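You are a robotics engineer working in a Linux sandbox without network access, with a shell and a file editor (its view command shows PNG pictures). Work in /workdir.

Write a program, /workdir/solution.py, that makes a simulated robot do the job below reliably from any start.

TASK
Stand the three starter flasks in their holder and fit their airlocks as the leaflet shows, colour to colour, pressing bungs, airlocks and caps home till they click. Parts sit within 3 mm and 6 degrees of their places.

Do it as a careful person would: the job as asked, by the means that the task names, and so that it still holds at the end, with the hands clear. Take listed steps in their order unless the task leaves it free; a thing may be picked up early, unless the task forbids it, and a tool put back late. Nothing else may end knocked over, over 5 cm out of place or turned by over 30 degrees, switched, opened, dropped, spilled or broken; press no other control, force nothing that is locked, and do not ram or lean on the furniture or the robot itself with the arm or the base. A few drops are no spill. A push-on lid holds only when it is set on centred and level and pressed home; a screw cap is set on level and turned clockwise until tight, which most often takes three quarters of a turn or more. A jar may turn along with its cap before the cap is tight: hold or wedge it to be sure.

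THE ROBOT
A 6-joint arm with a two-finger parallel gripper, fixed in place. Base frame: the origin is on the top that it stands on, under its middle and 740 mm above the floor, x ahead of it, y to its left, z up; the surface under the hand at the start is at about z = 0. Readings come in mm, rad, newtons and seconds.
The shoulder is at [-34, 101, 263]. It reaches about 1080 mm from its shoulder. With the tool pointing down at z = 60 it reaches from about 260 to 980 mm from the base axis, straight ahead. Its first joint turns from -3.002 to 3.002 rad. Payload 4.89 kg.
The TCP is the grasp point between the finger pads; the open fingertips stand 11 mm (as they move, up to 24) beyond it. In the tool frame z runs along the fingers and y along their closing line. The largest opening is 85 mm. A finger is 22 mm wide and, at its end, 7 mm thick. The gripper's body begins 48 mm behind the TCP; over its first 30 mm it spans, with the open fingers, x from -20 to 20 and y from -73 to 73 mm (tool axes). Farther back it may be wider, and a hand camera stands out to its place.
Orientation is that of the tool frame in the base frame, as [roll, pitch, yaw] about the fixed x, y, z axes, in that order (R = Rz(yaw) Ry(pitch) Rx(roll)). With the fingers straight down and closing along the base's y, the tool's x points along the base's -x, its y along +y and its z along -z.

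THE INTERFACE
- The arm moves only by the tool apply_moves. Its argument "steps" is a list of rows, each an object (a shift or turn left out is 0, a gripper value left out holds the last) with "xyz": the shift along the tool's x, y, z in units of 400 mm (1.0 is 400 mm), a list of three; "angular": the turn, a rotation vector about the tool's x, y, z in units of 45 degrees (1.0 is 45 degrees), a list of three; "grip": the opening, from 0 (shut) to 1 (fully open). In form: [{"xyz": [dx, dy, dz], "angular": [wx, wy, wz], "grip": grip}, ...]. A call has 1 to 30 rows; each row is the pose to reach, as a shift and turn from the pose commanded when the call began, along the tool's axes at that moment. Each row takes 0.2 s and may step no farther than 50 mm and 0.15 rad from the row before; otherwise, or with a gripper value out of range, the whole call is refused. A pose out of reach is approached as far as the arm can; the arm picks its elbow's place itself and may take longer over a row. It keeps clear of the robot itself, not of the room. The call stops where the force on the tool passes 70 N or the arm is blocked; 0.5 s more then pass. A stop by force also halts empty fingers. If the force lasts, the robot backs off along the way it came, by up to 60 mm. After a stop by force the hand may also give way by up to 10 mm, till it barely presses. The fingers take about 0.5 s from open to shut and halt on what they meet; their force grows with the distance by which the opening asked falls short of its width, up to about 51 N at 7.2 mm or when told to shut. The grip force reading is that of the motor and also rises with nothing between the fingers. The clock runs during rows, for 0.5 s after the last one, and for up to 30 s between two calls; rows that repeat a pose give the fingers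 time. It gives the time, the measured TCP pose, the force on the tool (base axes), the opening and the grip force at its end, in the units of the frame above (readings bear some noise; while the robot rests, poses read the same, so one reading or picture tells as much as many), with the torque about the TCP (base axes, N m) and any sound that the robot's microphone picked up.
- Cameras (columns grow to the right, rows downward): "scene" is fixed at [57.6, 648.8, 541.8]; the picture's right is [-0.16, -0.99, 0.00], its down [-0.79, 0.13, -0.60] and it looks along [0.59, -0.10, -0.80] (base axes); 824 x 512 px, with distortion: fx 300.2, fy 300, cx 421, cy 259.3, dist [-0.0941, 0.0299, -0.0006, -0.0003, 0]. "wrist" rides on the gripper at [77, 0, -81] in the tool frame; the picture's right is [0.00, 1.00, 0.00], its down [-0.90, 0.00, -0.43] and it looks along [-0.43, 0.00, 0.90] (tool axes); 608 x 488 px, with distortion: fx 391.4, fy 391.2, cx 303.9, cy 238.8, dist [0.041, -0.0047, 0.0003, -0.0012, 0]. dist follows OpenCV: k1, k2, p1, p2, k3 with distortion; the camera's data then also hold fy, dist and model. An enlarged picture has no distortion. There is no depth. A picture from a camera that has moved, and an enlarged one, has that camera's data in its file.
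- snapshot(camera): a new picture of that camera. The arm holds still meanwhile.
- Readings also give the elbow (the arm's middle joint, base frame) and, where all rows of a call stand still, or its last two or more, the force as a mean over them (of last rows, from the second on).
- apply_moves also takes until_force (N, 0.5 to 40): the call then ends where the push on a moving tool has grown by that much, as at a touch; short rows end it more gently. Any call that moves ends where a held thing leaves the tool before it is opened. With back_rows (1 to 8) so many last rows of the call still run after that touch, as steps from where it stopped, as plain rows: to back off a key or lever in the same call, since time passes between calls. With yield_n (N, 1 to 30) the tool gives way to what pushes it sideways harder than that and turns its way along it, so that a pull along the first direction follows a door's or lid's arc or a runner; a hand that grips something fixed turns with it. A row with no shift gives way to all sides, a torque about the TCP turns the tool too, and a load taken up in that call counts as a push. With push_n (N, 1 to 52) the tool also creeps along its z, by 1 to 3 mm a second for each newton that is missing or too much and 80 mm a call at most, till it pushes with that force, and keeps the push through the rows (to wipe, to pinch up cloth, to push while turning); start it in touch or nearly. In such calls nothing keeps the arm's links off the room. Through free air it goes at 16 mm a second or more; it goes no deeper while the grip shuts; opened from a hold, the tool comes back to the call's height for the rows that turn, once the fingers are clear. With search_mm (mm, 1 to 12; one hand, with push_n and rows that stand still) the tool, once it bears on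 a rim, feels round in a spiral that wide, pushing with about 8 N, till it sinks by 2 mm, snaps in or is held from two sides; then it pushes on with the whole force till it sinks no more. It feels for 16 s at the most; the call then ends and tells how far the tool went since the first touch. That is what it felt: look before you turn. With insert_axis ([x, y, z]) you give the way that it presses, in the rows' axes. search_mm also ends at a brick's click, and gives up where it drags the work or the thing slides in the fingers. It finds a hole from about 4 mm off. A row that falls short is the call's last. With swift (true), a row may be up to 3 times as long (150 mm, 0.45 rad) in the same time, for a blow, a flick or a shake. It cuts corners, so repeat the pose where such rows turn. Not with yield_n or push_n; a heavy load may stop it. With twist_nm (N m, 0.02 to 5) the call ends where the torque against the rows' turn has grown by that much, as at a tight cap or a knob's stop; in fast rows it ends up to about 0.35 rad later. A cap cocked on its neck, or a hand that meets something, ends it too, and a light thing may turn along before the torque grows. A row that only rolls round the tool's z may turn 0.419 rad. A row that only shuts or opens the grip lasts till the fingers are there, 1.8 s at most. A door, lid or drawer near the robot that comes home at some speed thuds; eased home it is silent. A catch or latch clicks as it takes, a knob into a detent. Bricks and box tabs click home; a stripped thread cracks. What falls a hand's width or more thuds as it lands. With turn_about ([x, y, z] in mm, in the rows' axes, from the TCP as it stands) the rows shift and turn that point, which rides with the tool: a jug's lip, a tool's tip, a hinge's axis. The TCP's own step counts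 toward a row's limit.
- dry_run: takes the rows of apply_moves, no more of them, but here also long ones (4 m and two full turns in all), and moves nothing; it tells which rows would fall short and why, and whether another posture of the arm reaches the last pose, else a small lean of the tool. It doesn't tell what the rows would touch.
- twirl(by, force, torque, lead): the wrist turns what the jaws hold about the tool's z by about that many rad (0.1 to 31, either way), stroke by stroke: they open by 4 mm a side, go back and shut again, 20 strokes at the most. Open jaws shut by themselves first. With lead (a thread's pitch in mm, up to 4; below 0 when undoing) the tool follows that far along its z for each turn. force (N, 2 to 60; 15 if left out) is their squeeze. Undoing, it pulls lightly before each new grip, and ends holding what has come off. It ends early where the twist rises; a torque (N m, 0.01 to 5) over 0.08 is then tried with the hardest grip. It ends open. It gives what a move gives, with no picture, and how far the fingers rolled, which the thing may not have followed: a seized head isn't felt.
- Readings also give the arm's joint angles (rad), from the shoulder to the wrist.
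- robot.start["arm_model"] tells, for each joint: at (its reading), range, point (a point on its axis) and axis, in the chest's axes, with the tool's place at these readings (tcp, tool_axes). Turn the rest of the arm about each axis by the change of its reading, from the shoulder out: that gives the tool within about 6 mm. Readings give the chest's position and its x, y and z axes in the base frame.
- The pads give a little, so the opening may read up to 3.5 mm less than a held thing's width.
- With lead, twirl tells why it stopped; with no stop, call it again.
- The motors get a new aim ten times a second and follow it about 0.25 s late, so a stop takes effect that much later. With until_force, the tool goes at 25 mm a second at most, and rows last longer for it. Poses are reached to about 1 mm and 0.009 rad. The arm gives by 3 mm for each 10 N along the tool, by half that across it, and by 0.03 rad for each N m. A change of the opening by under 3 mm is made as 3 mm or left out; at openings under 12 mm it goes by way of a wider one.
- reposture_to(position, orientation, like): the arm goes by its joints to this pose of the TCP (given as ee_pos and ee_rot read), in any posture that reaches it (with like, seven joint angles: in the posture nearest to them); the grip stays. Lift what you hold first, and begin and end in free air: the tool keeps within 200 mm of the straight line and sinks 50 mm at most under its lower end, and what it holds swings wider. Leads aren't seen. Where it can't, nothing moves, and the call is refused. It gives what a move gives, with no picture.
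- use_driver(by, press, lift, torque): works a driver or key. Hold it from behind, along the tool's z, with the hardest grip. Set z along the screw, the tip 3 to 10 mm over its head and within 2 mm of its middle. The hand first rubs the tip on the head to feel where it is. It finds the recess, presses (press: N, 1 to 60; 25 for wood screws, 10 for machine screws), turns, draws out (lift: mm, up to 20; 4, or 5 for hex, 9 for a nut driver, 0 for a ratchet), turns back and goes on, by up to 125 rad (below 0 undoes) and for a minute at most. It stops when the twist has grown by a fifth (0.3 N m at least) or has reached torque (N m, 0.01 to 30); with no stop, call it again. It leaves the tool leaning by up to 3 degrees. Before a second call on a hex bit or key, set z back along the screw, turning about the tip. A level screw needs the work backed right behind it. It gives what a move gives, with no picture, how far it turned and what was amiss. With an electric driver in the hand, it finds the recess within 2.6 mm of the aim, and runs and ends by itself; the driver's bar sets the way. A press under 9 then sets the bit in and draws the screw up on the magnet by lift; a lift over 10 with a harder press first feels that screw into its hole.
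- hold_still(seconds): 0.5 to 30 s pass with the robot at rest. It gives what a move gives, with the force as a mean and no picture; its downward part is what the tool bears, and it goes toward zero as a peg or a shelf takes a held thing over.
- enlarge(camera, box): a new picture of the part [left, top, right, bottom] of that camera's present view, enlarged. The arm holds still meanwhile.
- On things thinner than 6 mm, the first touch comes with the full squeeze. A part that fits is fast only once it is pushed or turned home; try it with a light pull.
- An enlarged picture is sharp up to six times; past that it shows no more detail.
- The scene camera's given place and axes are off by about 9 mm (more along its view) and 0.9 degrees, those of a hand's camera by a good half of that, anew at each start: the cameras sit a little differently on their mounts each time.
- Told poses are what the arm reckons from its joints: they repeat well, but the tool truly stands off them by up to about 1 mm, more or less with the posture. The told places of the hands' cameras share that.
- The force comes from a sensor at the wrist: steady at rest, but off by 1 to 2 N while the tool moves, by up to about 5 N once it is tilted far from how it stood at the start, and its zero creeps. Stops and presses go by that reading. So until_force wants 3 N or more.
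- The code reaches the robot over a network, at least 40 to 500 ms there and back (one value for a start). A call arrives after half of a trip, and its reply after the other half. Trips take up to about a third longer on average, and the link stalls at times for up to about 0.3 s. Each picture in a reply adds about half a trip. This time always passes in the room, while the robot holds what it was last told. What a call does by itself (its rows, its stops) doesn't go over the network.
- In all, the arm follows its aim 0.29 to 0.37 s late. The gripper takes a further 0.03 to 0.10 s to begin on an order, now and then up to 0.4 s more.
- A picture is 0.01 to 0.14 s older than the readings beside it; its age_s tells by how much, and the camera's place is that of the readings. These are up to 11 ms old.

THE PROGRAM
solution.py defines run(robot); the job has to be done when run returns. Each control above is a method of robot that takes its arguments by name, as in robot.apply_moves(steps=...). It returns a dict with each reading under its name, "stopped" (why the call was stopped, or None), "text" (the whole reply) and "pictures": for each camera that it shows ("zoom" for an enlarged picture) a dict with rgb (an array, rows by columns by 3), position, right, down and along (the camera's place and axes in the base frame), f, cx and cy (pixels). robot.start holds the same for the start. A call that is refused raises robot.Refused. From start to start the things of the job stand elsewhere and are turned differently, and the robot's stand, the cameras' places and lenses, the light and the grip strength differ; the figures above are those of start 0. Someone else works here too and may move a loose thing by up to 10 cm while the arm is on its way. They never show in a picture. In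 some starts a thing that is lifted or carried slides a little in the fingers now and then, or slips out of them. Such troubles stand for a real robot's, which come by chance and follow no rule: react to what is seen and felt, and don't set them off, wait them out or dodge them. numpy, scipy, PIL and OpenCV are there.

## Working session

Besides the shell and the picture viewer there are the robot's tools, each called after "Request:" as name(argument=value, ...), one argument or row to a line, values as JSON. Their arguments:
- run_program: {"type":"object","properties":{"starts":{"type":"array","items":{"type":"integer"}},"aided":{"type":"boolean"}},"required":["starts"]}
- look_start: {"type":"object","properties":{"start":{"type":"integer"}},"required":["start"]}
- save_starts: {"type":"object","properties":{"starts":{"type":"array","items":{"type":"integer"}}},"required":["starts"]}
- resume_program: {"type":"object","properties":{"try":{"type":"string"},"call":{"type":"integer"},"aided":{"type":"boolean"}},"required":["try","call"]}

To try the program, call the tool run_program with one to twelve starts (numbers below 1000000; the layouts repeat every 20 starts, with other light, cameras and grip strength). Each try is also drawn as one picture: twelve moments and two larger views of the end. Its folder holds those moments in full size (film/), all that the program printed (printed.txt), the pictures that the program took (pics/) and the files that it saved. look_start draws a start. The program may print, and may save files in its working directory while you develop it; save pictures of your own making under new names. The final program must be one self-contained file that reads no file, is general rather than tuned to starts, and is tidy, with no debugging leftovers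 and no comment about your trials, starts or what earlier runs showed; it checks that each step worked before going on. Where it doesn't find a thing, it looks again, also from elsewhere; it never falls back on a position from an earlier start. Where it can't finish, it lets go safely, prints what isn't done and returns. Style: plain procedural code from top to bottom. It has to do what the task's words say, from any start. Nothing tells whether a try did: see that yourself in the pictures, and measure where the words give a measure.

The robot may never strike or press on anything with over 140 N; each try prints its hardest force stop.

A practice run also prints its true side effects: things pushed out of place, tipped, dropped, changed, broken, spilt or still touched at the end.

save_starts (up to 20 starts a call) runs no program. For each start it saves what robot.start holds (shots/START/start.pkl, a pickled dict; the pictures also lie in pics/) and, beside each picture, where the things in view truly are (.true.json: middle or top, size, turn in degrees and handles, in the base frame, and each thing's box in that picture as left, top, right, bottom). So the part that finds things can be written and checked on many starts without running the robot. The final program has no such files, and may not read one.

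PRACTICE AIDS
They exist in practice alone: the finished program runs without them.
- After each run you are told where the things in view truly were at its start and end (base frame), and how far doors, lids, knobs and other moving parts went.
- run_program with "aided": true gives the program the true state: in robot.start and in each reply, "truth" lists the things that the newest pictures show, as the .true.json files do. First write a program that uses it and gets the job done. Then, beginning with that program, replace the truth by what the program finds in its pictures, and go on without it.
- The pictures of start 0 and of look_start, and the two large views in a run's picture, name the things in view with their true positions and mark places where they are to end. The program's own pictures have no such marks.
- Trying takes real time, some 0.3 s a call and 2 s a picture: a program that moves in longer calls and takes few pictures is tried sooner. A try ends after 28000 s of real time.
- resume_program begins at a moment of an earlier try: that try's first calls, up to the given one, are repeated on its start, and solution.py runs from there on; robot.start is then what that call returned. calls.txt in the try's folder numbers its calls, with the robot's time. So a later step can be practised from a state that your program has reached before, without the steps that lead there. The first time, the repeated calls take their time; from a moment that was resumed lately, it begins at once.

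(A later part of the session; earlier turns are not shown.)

View /workdir/tmp/a.png

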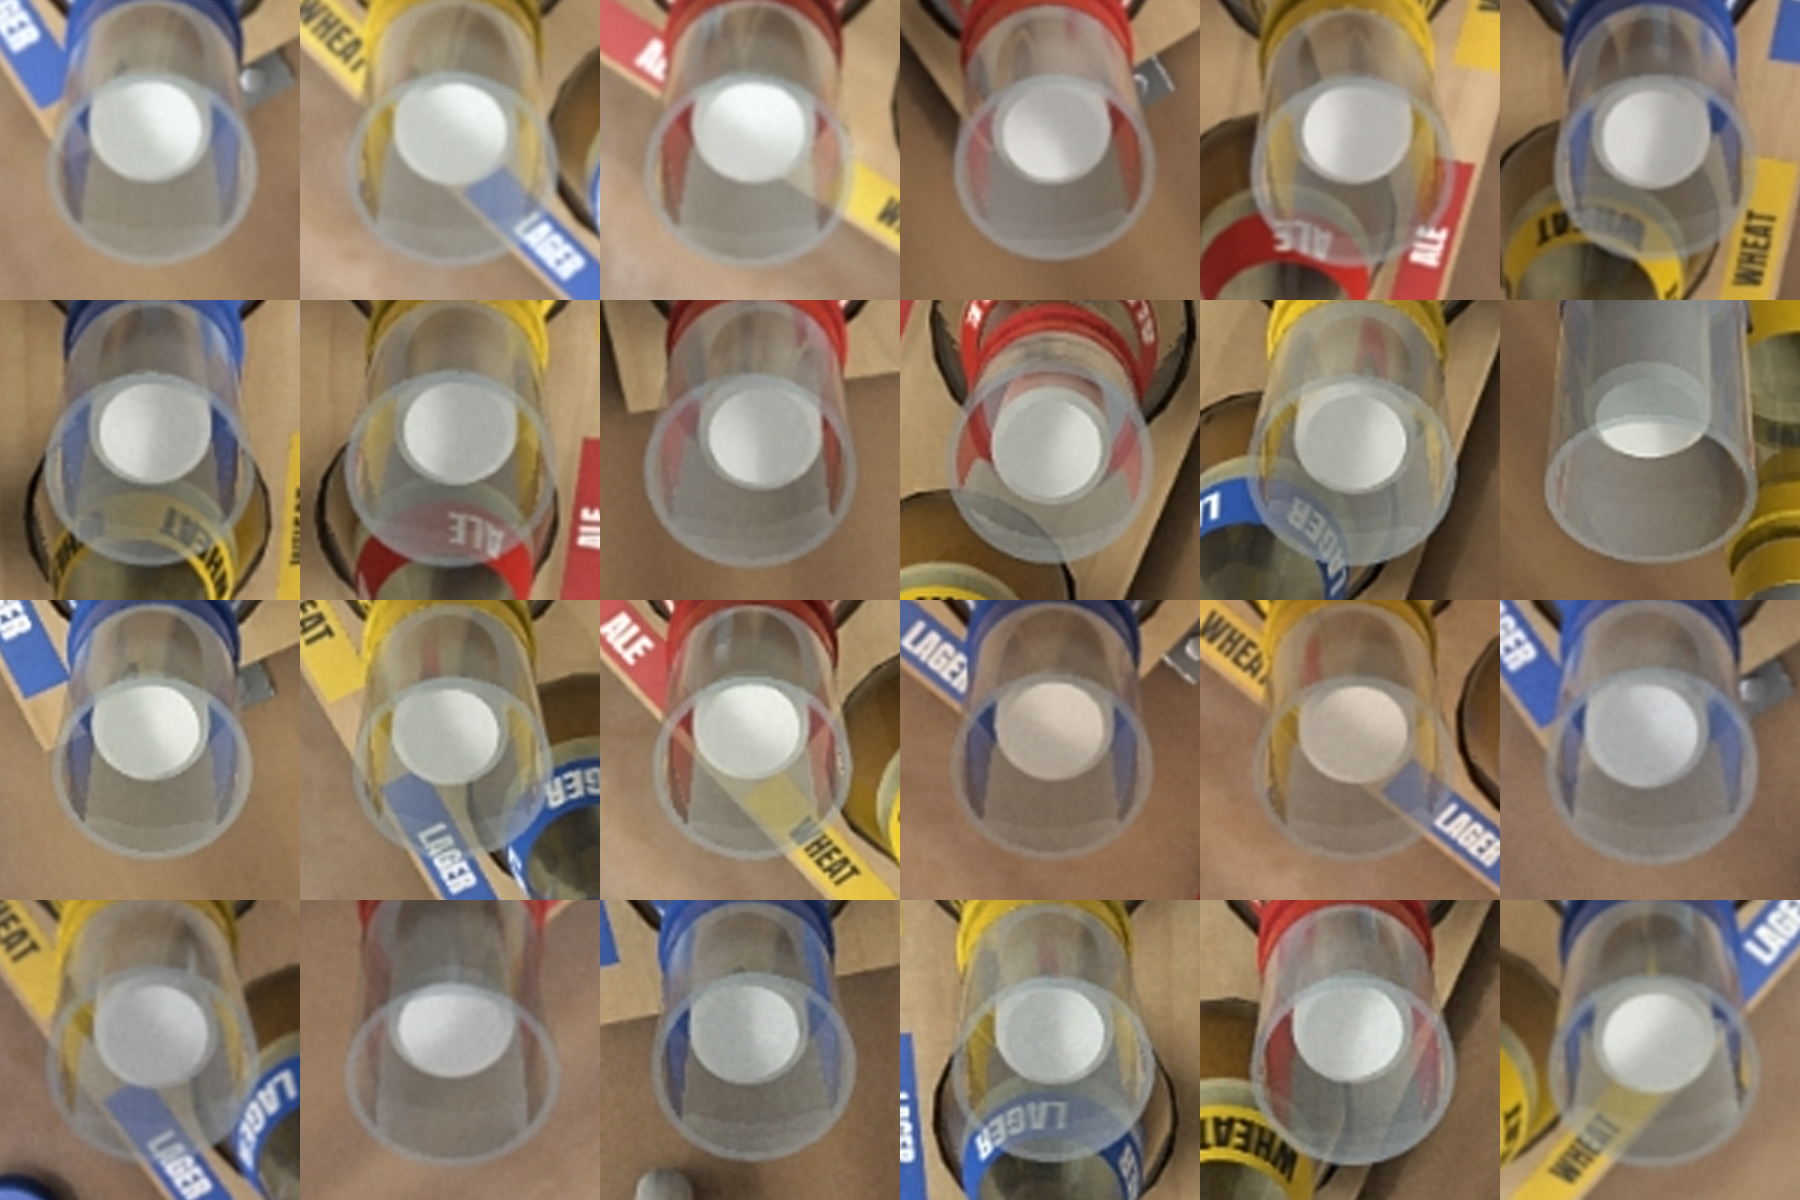

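```bash
cd /workdir; ls; wc -l dev/*; cat build.sh; cat dev/p1_geometry.py
```

```text
build.sh
dev
pics
runs
shots
solution.py
start0
tmp
   79 dev/base0.py
  105 dev/dev.py
   20 dev/e1.py
   44 dev/e2.py
   19 dev/e3.py
  299 dev/p1_geometry.py
  182 dev/p2_motion.py
  520 dev/p3_vision.py
  171 dev/p4_plan.py
  495 dev/p5_job.py
   38 dev/survey0.py
   34 dev/x_exp.py
   36 dev/x_shapes.py
    3 dev/x_survey.py
 2045 total
#!/bin/bash
# build.sh            -> final program
# build.sh V [RESUME] [EXTRA] -> with development hooks
cd /workdir
cat dev/p1_geometry.py dev/p2_motion.py dev/p3_vision.py dev/p4_plan.py dev/p5_job.py > solution.py
if [ -n "$1" ]; then
  echo -e "\nVERBOSE = $1\nRESUME = '$2'" >> solution.py
  cat dev/dev.py >> solution.py
  if [ -n "$3" ]; then cat $3 >> solution.py; fi
fi
python -c "import ast;ast.parse(open('solution.py').read())"
"""Stand three flasks in their holder, then fit bungs, airlocks, bells and caps, colour to colour.

Lengths are in mm, angles in rad, forces in N. A thing is a dict with its kind, its colour and its
pose: "o" is the middle of its lower end and "R" its axes, of which z runs up through it.
"""
import types

import cv2
import numpy as np
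from scipy.sparse.csgraph import dijkstra
from scipy.spatial.transform import Rotation

S = types.SimpleNamespace()  # what is known of the robot and the bench
UP = np.array([0.0, 0.0, 1.0])
COLOURS = ("red", "yellow", "blue")


class Trouble(Exception):
    """A step did not work."""


# ---------------------------------------------------------------- shapes of the things

# Each part is a stack of cones: (lower height, its radius, upper height, its radius, how it looks).
CONES = {
    "flask": [(0, 36, 10, 42.5, "glass"), (10, 42.5, 59.5, 29.45, "glass"), (59.5, 29.45, 81.6, 22.95, "colour"),
              (81.6, 22.95, 103, 17, "glass"), (103, 17, 140, 18.5, "glass")],
    "bung": [(0, 12.3, 6.8, 14.55, "colour"), (6.8, 14.55, 21, 14.55, "colour"), (21, 19.5, 31, 19.5, "colour"),
             (31, 19.5, 32, 18.5, "colour")],
    "airlock": [(0, 3.45, 8, 4.65, "grey"), (8, 4.65, 28, 4.65, "grey"), (28, 9.6, 35, 17, "grey"),
                (35, 17.65, 48.8, 17.65, "colour"), (48.8, 17.05, 94, 17.05, "grey")],
    "bell": [(0, 11, 40, 11, "grey"), (40, 11, 42, 9, "grey")],
    "cap": [(0, 20.2, 11, 20.2, "colour"), (11, 20.2, 12, 19.2, "colour")],
}
# The outline that the hand keeps clear of: (heights, radii).
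OUTLINE = {
    "flask": ((0, 8, 14, 103, 140), (36, 42.5, 42.5, 19, 19)),
    "bung": ((0, 18, 32), (14, 19.5, 19.5)),
    "airlock": ((0, 25, 33, 94), (4.5, 5, 17, 17)),
    "bell": ((0, 42), (11, 11)),
    "cap": ((0, 12), (20.2, 20.2)),
}
# A part on its side: (the rise of its axis, the height of its lower end's middle).
LYING = {"flask": (-0.18, 43.6), "bung": (0.33, 11.3), "airlock": (0, 17), "bell": (0, 11), "cap": (0, 20.2)}
PITCH, POCKET_FLOOR, HOLDER_TOP = 108.0, 6.0, 22.0
STAND_SIZE = np.array([184.0, 56.0, 36.0])
LEAFLET_WIDTH, LEAFLET_LENGTH, LEAFLET_LEAN = 420.0, 297.0, 0.47
# The holder's x runs from red to blue and its y toward the wall. The arm stays short of the wall
# and above the gear that stands at both ends of the bench: boxes as (low corner, high corner).
WALL = 440.0
BENCH_GEAR = [((470, -30, 0), (640, 160, 106)), ((640, -20, 0), (1300, 440, 275)),
              ((-1100, -360, 0), (-600, 0, 250))]
UNSEEN = [((-420, -350, 0), (640, 440, 150)), ((-340, 240, 0), (300, 440, 275))]  # until it has been looked at
WORK_AREA = ((-470.0, -345.0), (530.0, 430.0))


def unit(v):
    return v / np.linalg.norm(v, axis=-1, keepdims=True)


def turn(rotation_vector):
    return Rotation.from_rotvec(rotation_vector).as_matrix()


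def turn_vector(R):
    return Rotation.from_matrix(R).as_rotvec()


def angle_between(a, b):
    return np.arccos(np.clip(np.sum(unit(a) * unit(b), -1), -1, 1))


def align(a, b):
    """The smallest turn that takes direction a to direction b."""
    normal = np.cross(a, b)
    if np.linalg.norm(normal) < 1e-9:
        normal = np.cross(a, [0.6, 0.48, 0.64])
    return turn(unit(normal) * angle_between(a, b))


def level(yaw):
    return np.array([np.cos(yaw), np.sin(yaw), 0.0])


def lying_axis(kind, heading):
    return np.cos(LYING[kind][0]) * heading + np.sin(LYING[kind][0]) * UP


def new_thing(kind, colour, o, R):
    return {"kind": kind, "colour": colour, "o": np.array(o, float), "R": R, "state": "loose"}


def known_things():
    """All things whose place is known, but for the bells that are inside their airlocks."""
    return [S.holder] + S.fixtures + [part for part in S.parts if part["state"] != "lost"
                                      and (part["kind"], part["state"]) != ("bell", "fitted")]


def name_of(thing):
    return "bell" if thing["kind"] == "bell" else f"{thing['colour']} {thing['kind']}"


def axis_of(thing):
    return thing["R"][:, 2]


def is_upright(thing):
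    return bool(axis_of(thing)[2] > 0.95)


def yaw_of(thing):
    return np.arctan2(thing["R"][1, 0], thing["R"][0, 0])


def length_of(thing):
    return OUTLINE[thing["kind"]][0][-1]


def on_axis(thing, height):
    return thing["o"] + height * axis_of(thing)


def middle_of(thing):
    return on_axis(thing, length_of(thing) / 2)


def to_world(thing, points):
    return thing["o"] + np.asarray(points, float) @ thing["R"].T


def to_local(thing, points):
    return (points - thing["o"]) @ thing["R"]


def circle(radius, height, count):
    a = np.arange(count) * 2 * np.pi / count
    return np.stack([radius * np.cos(a), radius * np.sin(a), np.full(count, float(height))], 1)


def pocket_x(colour):
    return (COLOURS.index(colour) - 1) * PITCH


def box_distance(points, low, high):
    d = np.maximum(np.asarray(low) - points, points - np.asarray(high))
    return np.linalg.norm(np.maximum(d, 0), axis=-1) + np.minimum(d.max(-1), 0)


def distance_to(thing, points):
    """About how far the points lie outside a thing."""
    p = to_local(thing, points)
    if thing["kind"] == "holder":
        block = box_distance(p, (-163, -69, -20), (163, 55, HOLDER_TOP))
        brackets = box_distance(p, (-185, -20, -20), (185, 20, 12))
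        across = np.hypot(p[..., 0] - PITCH * np.clip(np.round(p[..., 0] / PITCH), -1, 1), p[..., 1])
        return np.maximum(np.minimum(block, brackets), np.minimum(41 - across, p[..., 2] - POCKET_FLOOR))
    if thing["kind"] == "stand":
        return box_distance(p, STAND_SIZE * (-0.5, -0.5, -1), STAND_SIZE * (0.5, 0.5, 1))
    if thing["kind"] == "leaflet":
        block = box_distance(p, (-LEAFLET_WIDTH / 2 - 4, -6, -20), (LEAFLET_WIDTH / 2 + 4, 200, 270))
        return np.maximum(block, p[..., 2] * np.sin(LEAFLET_LEAN) - p[..., 1] * np.cos(LEAFLET_LEAN) - 6)
    heights, radii = OUTLINE[thing["kind"]]
    out = np.hypot(p[..., 0], p[..., 1]) - np.interp(p[..., 2], heights, radii)
    beyond = np.maximum(-p[..., 2], p[..., 2] - heights[-1])
    return np.hypot(np.maximum(out, 0), np.maximum(beyond, 0)) + np.minimum(np.maximum(out, beyond), 0)


def is_on_bench(place):
    """Whether a part can be at a place: over the table, and not among the leaflet's pictures."""
    bench = to_local(S.holder, place)[:2]
    return (np.all(bench > WORK_AREA[0]) and np.all(bench < WORK_AREA[1])
            and all(distance_to(thing, place) > -10 for thing in S.fixtures if thing["kind"] == "leaflet"))


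def skin(thing):
    """Points on a part's surface, in its own axes."""
    heights, radii = OUTLINE[thing["kind"]]
    levels = np.union1d(heights, np.arange(0, heights[-1], 24))
    return np.vstack([circle(np.interp(h, heights, radii), h, 12) for h in levels])


# ---------------------------------------------------------------- the arm

SHOULDER = np.array([60.0, 0.0, 263.0])
UPPER_ARM, FOREARM, SIDE_OFFSET, WRIST_OFFSET, TOOL_LENGTH = 425.0, 392.0, 134.0, 100.0, 242.0
JOINT_LOW = np.array([-2.9, -1.6, 0.16, -1.1, 0.35, -2.98])
JOINT_HIGH = np.array([2.9, 1.9, 2.8, 4.7, 2.79, 2.98])
# Balls that cover the links: (along the upper arm, along the forearm, sideways, along the wrist, radius).
ARM_BALLS = np.array(
    [(x, 0, 138, 0, 56) for x in range(85, 426, 68)]
    + [(425, 0, n, 0, 58) for n in (50, 95)]
    + [(425, x, 7, 0, 46) for x in range(0, 393, 49)]
    + [(425, x, 10, 0, 66) for x in range(147, 393, 35)]
    + [(425, 392, 50, 0, 45), (425, 392, 95, 0, 44)]
    + [(425, 392, 134, u, 44) for u in (20, 60, 100)], float)


def arm_axes(q):
    """For rows of joint angles: the directions of the links, the TCP and the tool's axes."""
    base, shoulder, elbow, pitch, swing, roll = (q[:, i:i + 1] for i in range(6))
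    ahead = np.hstack([np.cos(base), np.sin(base), 0 * base])
    side = np.cross(UP, ahead)
    upper = np.sin(shoulder) * ahead + np.cos(shoulder) * UP
    fore = np.sin(shoulder + elbow) * ahead + np.cos(shoulder + elbow) * UP
    wrist = np.cos(shoulder + elbow - pitch) * ahead - np.sin(shoulder + elbow - pitch) * UP
    z = np.cos(swing) * side + np.sin(swing) * np.cross(side, wrist)
    x = -wrist * np.cos(roll) - np.cross(z, wrist) * np.sin(roll)
    p = SHOULDER + UPPER_ARM * upper + FOREARM * fore + SIDE_OFFSET * side + WRIST_OFFSET * wrist + TOOL_LENGTH * z
    return np.stack([upper, fore, side, wrist], 1), p, np.stack([x, np.cross(z, x), z], -1)


def joints_for(p, R):
    """Joint angles for rows of tool poses, with the elbow up; NaN where a pose is out of reach."""
    x, z = R[..., 0], R[..., 2]
    w = p - TOOL_LENGTH * z - SHOULDER
    with np.errstate(invalid="ignore"):
        base = np.arctan2(w[..., 1], w[..., 0]) - np.arcsin(SIDE_OFFSET / np.hypot(w[..., 0], w[..., 1]))
        ahead = np.stack([np.cos(base), np.sin(base), 0 * base], -1)
        dip = np.arctan2(-np.sum(z * ahead, -1), -z[..., 2])
        wrist = np.cos(dip)[..., None] * ahead - np.sin(dip)[..., None] * UP
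        out, up = np.sum((w - WRIST_OFFSET * wrist) * ahead, -1), (w - WRIST_OFFSET * wrist)[..., 2]
        elbow = np.arccos((out ** 2 + up ** 2 - UPPER_ARM ** 2 - FOREARM ** 2) / (2 * UPPER_ARM * FOREARM))
        shoulder = np.arctan2(out, up) - np.arctan2(FOREARM * np.sin(elbow), UPPER_ARM + FOREARM * np.cos(elbow))
        swing = np.arccos(np.sum(z * np.cross(UP, ahead), -1))
    roll = np.arctan2(np.sum(np.cross(x, wrist) * z, -1), -np.sum(wrist * x, -1))
    q = np.stack([base, shoulder, elbow, shoulder + elbow - dip, swing, roll], -1)
    centre = (JOINT_LOW + JOINT_HIGH) / 2
    return (q - centre + np.pi) % (2 * np.pi) - np.pi + centre


def in_range(q):
    return np.all((q >= JOINT_LOW) & (q <= JOINT_HIGH), -1)


def elbow_room(q):
    """For rows of joint angles: how much nearer to the wall the elbow, which stands out sideways, may come.

    The arm is mounted so that it can always turn while its upper arm stands upright."""
    housing = to_local(S.holder, SHOULDER + (UPPER_ARM, 0, 188, 0) @ arm_axes(q)[0])
    return max(WALL - S.doubt - 66, to_local(S.holder, SHOULDER)[1] + 189) - housing[:, 1]


def fingertip(opening):
    """How far the fingertips stand beyond the TCP."""
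    return np.interp(opening, (0, 20, 30, 41, 60, 85), (23.7, 24, 23.3, 22.2, 18.6, 11))


def hand_balls(opening):
    """Balls that cover the hand, as (x, y, z, radius) in the tool's axes; the 24 of the fingers come first."""
    y, z = opening / 2, fingertip(opening)
    fingers = [(x * (11 - r), side * (y + r), z - back, r) for side in (-1, 1) for x in (-1, 0, 1)
               for back, r in ((3, 3.2), (9, 5.6), (19, 6.8), (31, 7))]
    links = [(x, side * (y + out), z - back, r) for side in (-1, 1) for x in (-7, 7)
             for out, back, r in ((11, 42, 11), (19, 54, 13))]
    knuckles = [(x, side * 44, depth, 19) for side in (-1, 1) for x in (-4, 4) for depth in (-62, -92)]
    body = [(0, 0, -72, 26), (0, 0, -105, 41), (0, 0, -140, 43), (0, 0, -175, 44), (0, 0, -215, 44),
            (82, 0, -92, 28), (50, 0, -110, 24), (-36, 0, -88, 22), (-36, 0, -104, 22)]
    return np.array(fingers + links + knuckles + body, float)


def clearance(q, opening, held=None, touching=()):
    """For rows of joint angles: how far the fingers and their load stay from all that they aren't meant to be
    touching, and how far the rest of the arm stays from everything."""
    links, p, R = arm_axes(q)
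    hand = hand_balls(opening)
    fine = 24
    if held is not None:
        points = to_world(held, skin(held))
        hand = np.vstack([np.c_[points, np.zeros(len(points))], hand])
        fine += len(points)
    hand_points = p[:, None] + hand[:, :3] @ R.transpose(0, 2, 1)
    arm_points = SHOULDER + ARM_BALLS[:, :4] @ links
    points = np.concatenate([hand_points, arm_points], 1)
    radii = np.r_[hand[:, 3], ARM_BALLS[:, 4]]

    # Gaps count several times over where the hand has to come close: to the table, and to what it handles.
    bench = to_local(S.holder, points)
    d = points[..., 2] - radii
    d[:, :fine] = 4 * d[:, :fine] + 2
    d = np.minimum(d, WALL - S.doubt - bench[..., 1] - radii)
    for low, high in S.keep_out:
        d = np.minimum(d, box_distance(bench, low, high) - radii)
    foot = np.maximum(np.hypot(points[..., 0], points[..., 1]) - 155, points[..., 2] - 70)
    plate = box_distance(points, (-135, -215, 67), (152, 132, 102))
    mast = np.hypot(points[..., 0] + 90, points[..., 1] + 170) - 35
    d = np.minimum(d, np.minimum.reduce([foot, plate, mast]) - radii)
    for thing in known_things():
        if thing is not S.held:
            handled = any(thing is other for other in touching)
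            near = points[..., 2] - radii < (330 if thing["kind"] == "leaflet" else thing["o"][2] + 200)
            near[:, :fine] &= not handled
            gaps = distance_to(thing, points[near]) - radii[np.nonzero(near)[1]]
            d[near] = np.minimum(d[near], gaps * (3 if handled and thing["kind"] in CONES else 1))

    own = np.r_[:fine:5, fine:len(hand)]
    gaps = np.linalg.norm(hand_points[:, own, None] - arm_points[:, None, :16], axis=-1)
    gaps = (gaps - hand[own, 3, None] - ARM_BALLS[:16, 4]).min((1, 2))
    pedestal = (np.hypot(hand_points[..., 0] - SHOULDER[0], hand_points[..., 1]) - 75 - hand[:, 3]).min(1)
    return d[:, :fine].min(1), np.minimum.reduce([d[:, fine:].min(1), gaps - 6, pedestal])
```

```bash
cd /workdir; cat dev/p4_plan.py
```

```text
# ---------------------------------------------------------------- planning

STEPS = ("flask", "bung", "airlock", "bell", "cap")
SEATS = {"flask": 0.0, "bung": 120.0, "airlock": 124.0, "bell": 158.0, "cap": 209.0}  # over the flask's bottom
# Ways to hold a part: (its width there, the lowest height that the fingertips reach, how far they reach past its axis,
# the hand's leans from that axis in degrees, a drawback).
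HOLDS = {
    "flask": [(35, 113, 14, (0, 15, 30, 45), 0)],
    "bung": [(38, 22, 0, (0, 12, 24, 36), 0), (38, 22, 5, (50, 65, 80), 20)],
    "airlock": [(33.5, 52, 9, (45, 60, 75, 90), 0), (33.5, 66, 9, (45, 60, 75, 90), 8), (33.5, 38, 9, (60, 75, 90), 8),
                (33.5, 76, 0, (0, 20), 0), (33.5, 44, 9, (105, 120, 135), 20), (33.5, 58, 4, (60, 75, 90, 105, 120), 25)],
    "bell": [(21.5, 33, 0, (0, 12, 24, 36), 0), (21.5, 33, 5, (50, 65), 20)],
    "cap": [(41, 1.5, 0, (0, 12, 24, 36), 0), (41, 1.5, 5, (50, 65), 20)],
}
# Further ways, only to draw a part out of a corner or to turn it over.
MAKESHIFT_HOLDS = {
    "flask": [(35, 113, 7, (45, 53, 60), 10), (35, 101, 9, (75, 90, 105, 120), 30)],
    "bung": [(29, 6, 5, (90, 105, 120, 135), 30)],
    "airlock": [(33.5, 82, 9, (60, 75, 90, 105), 45), (33.5, 82, 4, (60, 75, 90, 105), 55), (8.5, 2, 5, (75, 90, 105), 60)],
    "bell": [(21.5, 12, 5, (75, 90, 105, 120), 30)],
    "cap": [(41, 1, 5, (80, 100, 115, 130), 30)],
}
# The flasks are a tight fit. In the middle pocket one comes to rest leaning: (shift, turn) in the holder's axes.
POCKET_FIT = {"red": ((-0.4, -0.3, 0), (0, 0, 0)), "yellow": ((-1.8, -1.7, 2.8), (-0.058, 0.061, 0)),
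              "blue": ((0, 0, 0), (0, 0, 0))}
STAND_OFF, HOVER = 70.0, 46.0


def part_named(kind, colour):
    return next(part for part in S.parts if (part["kind"], part["colour"]) == (kind, colour))


def column(colour):
    return [thing for thing in known_things() if thing["colour"] == colour and thing["state"] == "fitted"]


def seat_of(part):
    """The part as it is to end: in or on its flask once that stands, and else where that flask is to stand."""
    base = part_named("flask", part["colour"])
    if base["state"] != "fitted":
        shift, twist = POCKET_FIT[part["colour"]]
        base = {"o": to_world(S.holder, np.add(shift, (pocket_x(part["colour"]), 0, POCKET_FLOOR))),
                "R": S.holder["R"] @ turn(twist)}
    return dict(part, o=on_axis(base, SEATS[part["kind"]]), R=base["R"], state="fitted", drawback=0)


def release_pose(grasp, goal):
    """Where a part is let go. The fingers don't fit into an airlock, so a bell is let go plumb over its seat."""
    if goal["kind"] == "bell" and goal["state"] == "fitted":
        rim = SEATS["airlock"] + CONES["airlock"][-1][2] - SEATS["bell"]
        return dict(goal, o=goal["o"] + (rim + 2 - grasp["lowest"]) * UP)
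    return goal


def grasps_for(part, holds):
    """The part's pose in the tool's axes, for each way to hold it."""
    grasps = []
    for hold in holds:
        width, lowest, past, leans, drawback = hold
        for lean in np.radians(np.union1d(leans, np.negative(leans))):
            R = turn([0, np.pi + lean, 0])
            x = 6 * np.sign(lean) * (past < 7)
            height = lowest + past * abs(np.cos(lean)) + (11 - abs(x)) * abs(np.sin(lean))
            grip = np.array([x, 0, fingertip(width) - past])
            cost = drawback + (0 if part["kind"] == "airlock" else 15 * abs(lean))
            grasps.append(dict(part, o=grip - height * R[:, 2], R=R, lowest=lowest, height=height, width=width, cost=cost,
                               firm=hold in HOLDS[part["kind"]]))
    return sorted(grasps, key=lambda grasp: grasp["cost"])


def hand_pose(pose, grasp, spins=0.0):
    """The tool's pose that brings a grasped part to a pose, turned about its own axis by each of the spins."""
    R = pose["R"] @ turn(np.multiply.outer(spins, UP)) @ grasp["R"].T
    return pose["o"] - R @ grasp["o"], R


def crowding(p, R, opening, held, touching, least):
    """For rows of tool poses: a cost that grows near things and near the joints' limits; infinite if too near."""
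    q = joints_for(p, R)
    cost, valid = np.full(len(q), np.inf), in_range(q)
    if valid.any():
        q = q[valid]
        fingers, rest = clearance(q, opening, held, touching)
        cramp = np.maximum(0.25 - np.minimum(q - JOINT_LOW, JOINT_HIGH - q), 0).sum(1)
        cost[valid] = (np.interp(fingers - least, (-2, 0, 6), (70, 18, 0), left=np.inf)
                       + np.interp(rest, (3, 7, 28), (70, 21, 0), left=np.inf)
                       + np.interp(elbow_room(q), (0, 14), (40, 0), left=np.inf) + 60 * cramp)
    return cost


def plan_reach(part, pose, grasp):
    """The best way for the hand to be at a part's pose: free to come or go empty, and free to go or come loaded."""
    fitted = pose["state"] == "fitted"
    touching = [part] + (column(part["colour"]) if fitted else [])
    supports = touching + [S.holder] + [thing for thing in S.fixtures if thing["kind"] == "stand"]
    out = axis_of(pose) if fitted or is_upright(pose) else UP
    width, spins = grasp["width"], np.arange(48) * np.pi / 24
    p, R = hand_pose(pose, grasp, spins)
    cost = 8 * angle_between(R[..., 2], -UP) + crowding(p, R, width, None, touching, 2)
    if fitted and part["kind"] == "flask":  # it will be turned either way in its pocket
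        cost = np.max([np.roll(cost, k) for k in range(-2, 3)], 0)
    for height in (HOVER, HOVER / 2, 8):
        live = np.isfinite(cost)
        if not live.any():
            return None
        cost[live] += crowding(p[live] + height * out, R[live], width, grasp, supports, -2) / 3
    live = np.isfinite(cost)
    p, R, spins, cost = p[live], R[live], spins[live], cost[live]
    best = None
    for spare, rise, drawback in ((18, 0, 0), (18, 1, 4), (9, 0, 14), (9, 1, 18), (5.5, 0, 45)):
        if len(p) and (best is None or best["cost"] > cost.min() + drawback):
            away = STAND_OFF * unit(rise * UP - R[..., 2])
            total = cost + drawback + np.max([crowding(p + share * away, R, width + spare, None, touching, 2)
                                              for share in (0, 0.15, 0.35, 0.6, 1)], 0)
            detours = np.linalg.norm((joints_for(p, R) - joints_for(S.aim_p, S.aim_R)) * JOINT_LEVER, axis=1)
            i = np.argmin(total + detours / 250)
            if total[i] < (np.inf if best is None else best["cost"]):
                best = {"cost": total[i], "spin": spins[i], "away": away[i], "out": out, "opening": width + spare}
    return best


def plan_move(part, goals, least=np.inf):
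    """The best (grasp, way to pick the part up, goal) for taking it to one of the goals, or None if none costs less."""
    best = None
    makeshift = goals[0]["state"] == "loose" and (part["kind"] in ("flask", "airlock") or not is_upright(part))
    for grasp in grasps_for(part, HOLDS[part["kind"]] + MAKESHIFT_HOLDS[part["kind"]] * makeshift):
        pick = plan_reach(part, part, grasp) if grasp["cost"] < least else None
        for goal in goals:
            cost = np.inf if pick is None else grasp["cost"] + pick["cost"] + goal["drawback"]
            place = plan_reach(part, release_pose(grasp, goal), grasp) if cost < least else None
            if place is not None and cost + place["cost"] < least:
                best, least = (grasp, pick, goal), cost + place["cost"]
    return best


def free_spots(part):
    """Poses on the bare table at which a part is easy to take and out of the way."""
    grid = to_world(S.holder, grid_of((-400, -240), (400, 300), 0, 20.0)).reshape(-1, 3)
    others = [thing for thing in known_things() if thing is not part] + [seat_of(f) for f in S.parts if f["kind"] == "flask"]
    room = np.min([distance_to(thing, grid + z * UP) for thing in others for z in (10, 100)], 0)
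    reach = np.linalg.norm(grid[:, :2], axis=1)
    cost = (4 * np.maximum(110 - room, 0) + 2 * np.maximum(abs(reach - 560) - 120, 0)
            + 0.1 * np.linalg.norm(grid - part["o"], axis=1))
    kind, standing, lying = part["kind"], [], []
    for _ in range(3):
        place = grid[cost.argmin()]
        cost[np.linalg.norm(grid - place, axis=1) < 90] = np.inf
        standing.append(dict(part, o=place, R=np.eye(3), state="loose", drawback=0))
        lying.append(dict(part, o=place + LYING[kind][1] * UP + length_of(part) / 2 * unit(place), state="loose", flat=True,
                          R=align(UP, lying_axis(kind, -unit(place))), drawback=0 if kind == "airlock" else 60))
    return lying if kind == "airlock" else standing + lying * (not is_upright(part))


def is_in_the_way(part):
    """Whether a loose part lies where a flask is to stand, or would be hard to take once the flasks stand there."""
    points = to_world(part, skin(part))
    flasks = [other for other in S.parts if other["kind"] == "flask" and other["state"] != "fitted" and other is not part]
    if not flasks or distance_to(S.holder, points).min() > 45:
        return False
    if any(distance_to(seat_of(flask), points).min() < 8 for flask in flasks):
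        return True
    earlier = [other for other in S.parts if STEPS.index(other["kind"]) < STEPS.index(part["kind"])]
    present = [dict(other) for other in earlier]
    for other in earlier:
        other.update(seat_of(other))
    plan = plan_move(part, [seat_of(part)])
    for other, state in zip(earlier, present):
        other.update(state)
    return bool(earlier) and (plan is None or plan[0]["cost"] + plan[1]["cost"] > 45)
```

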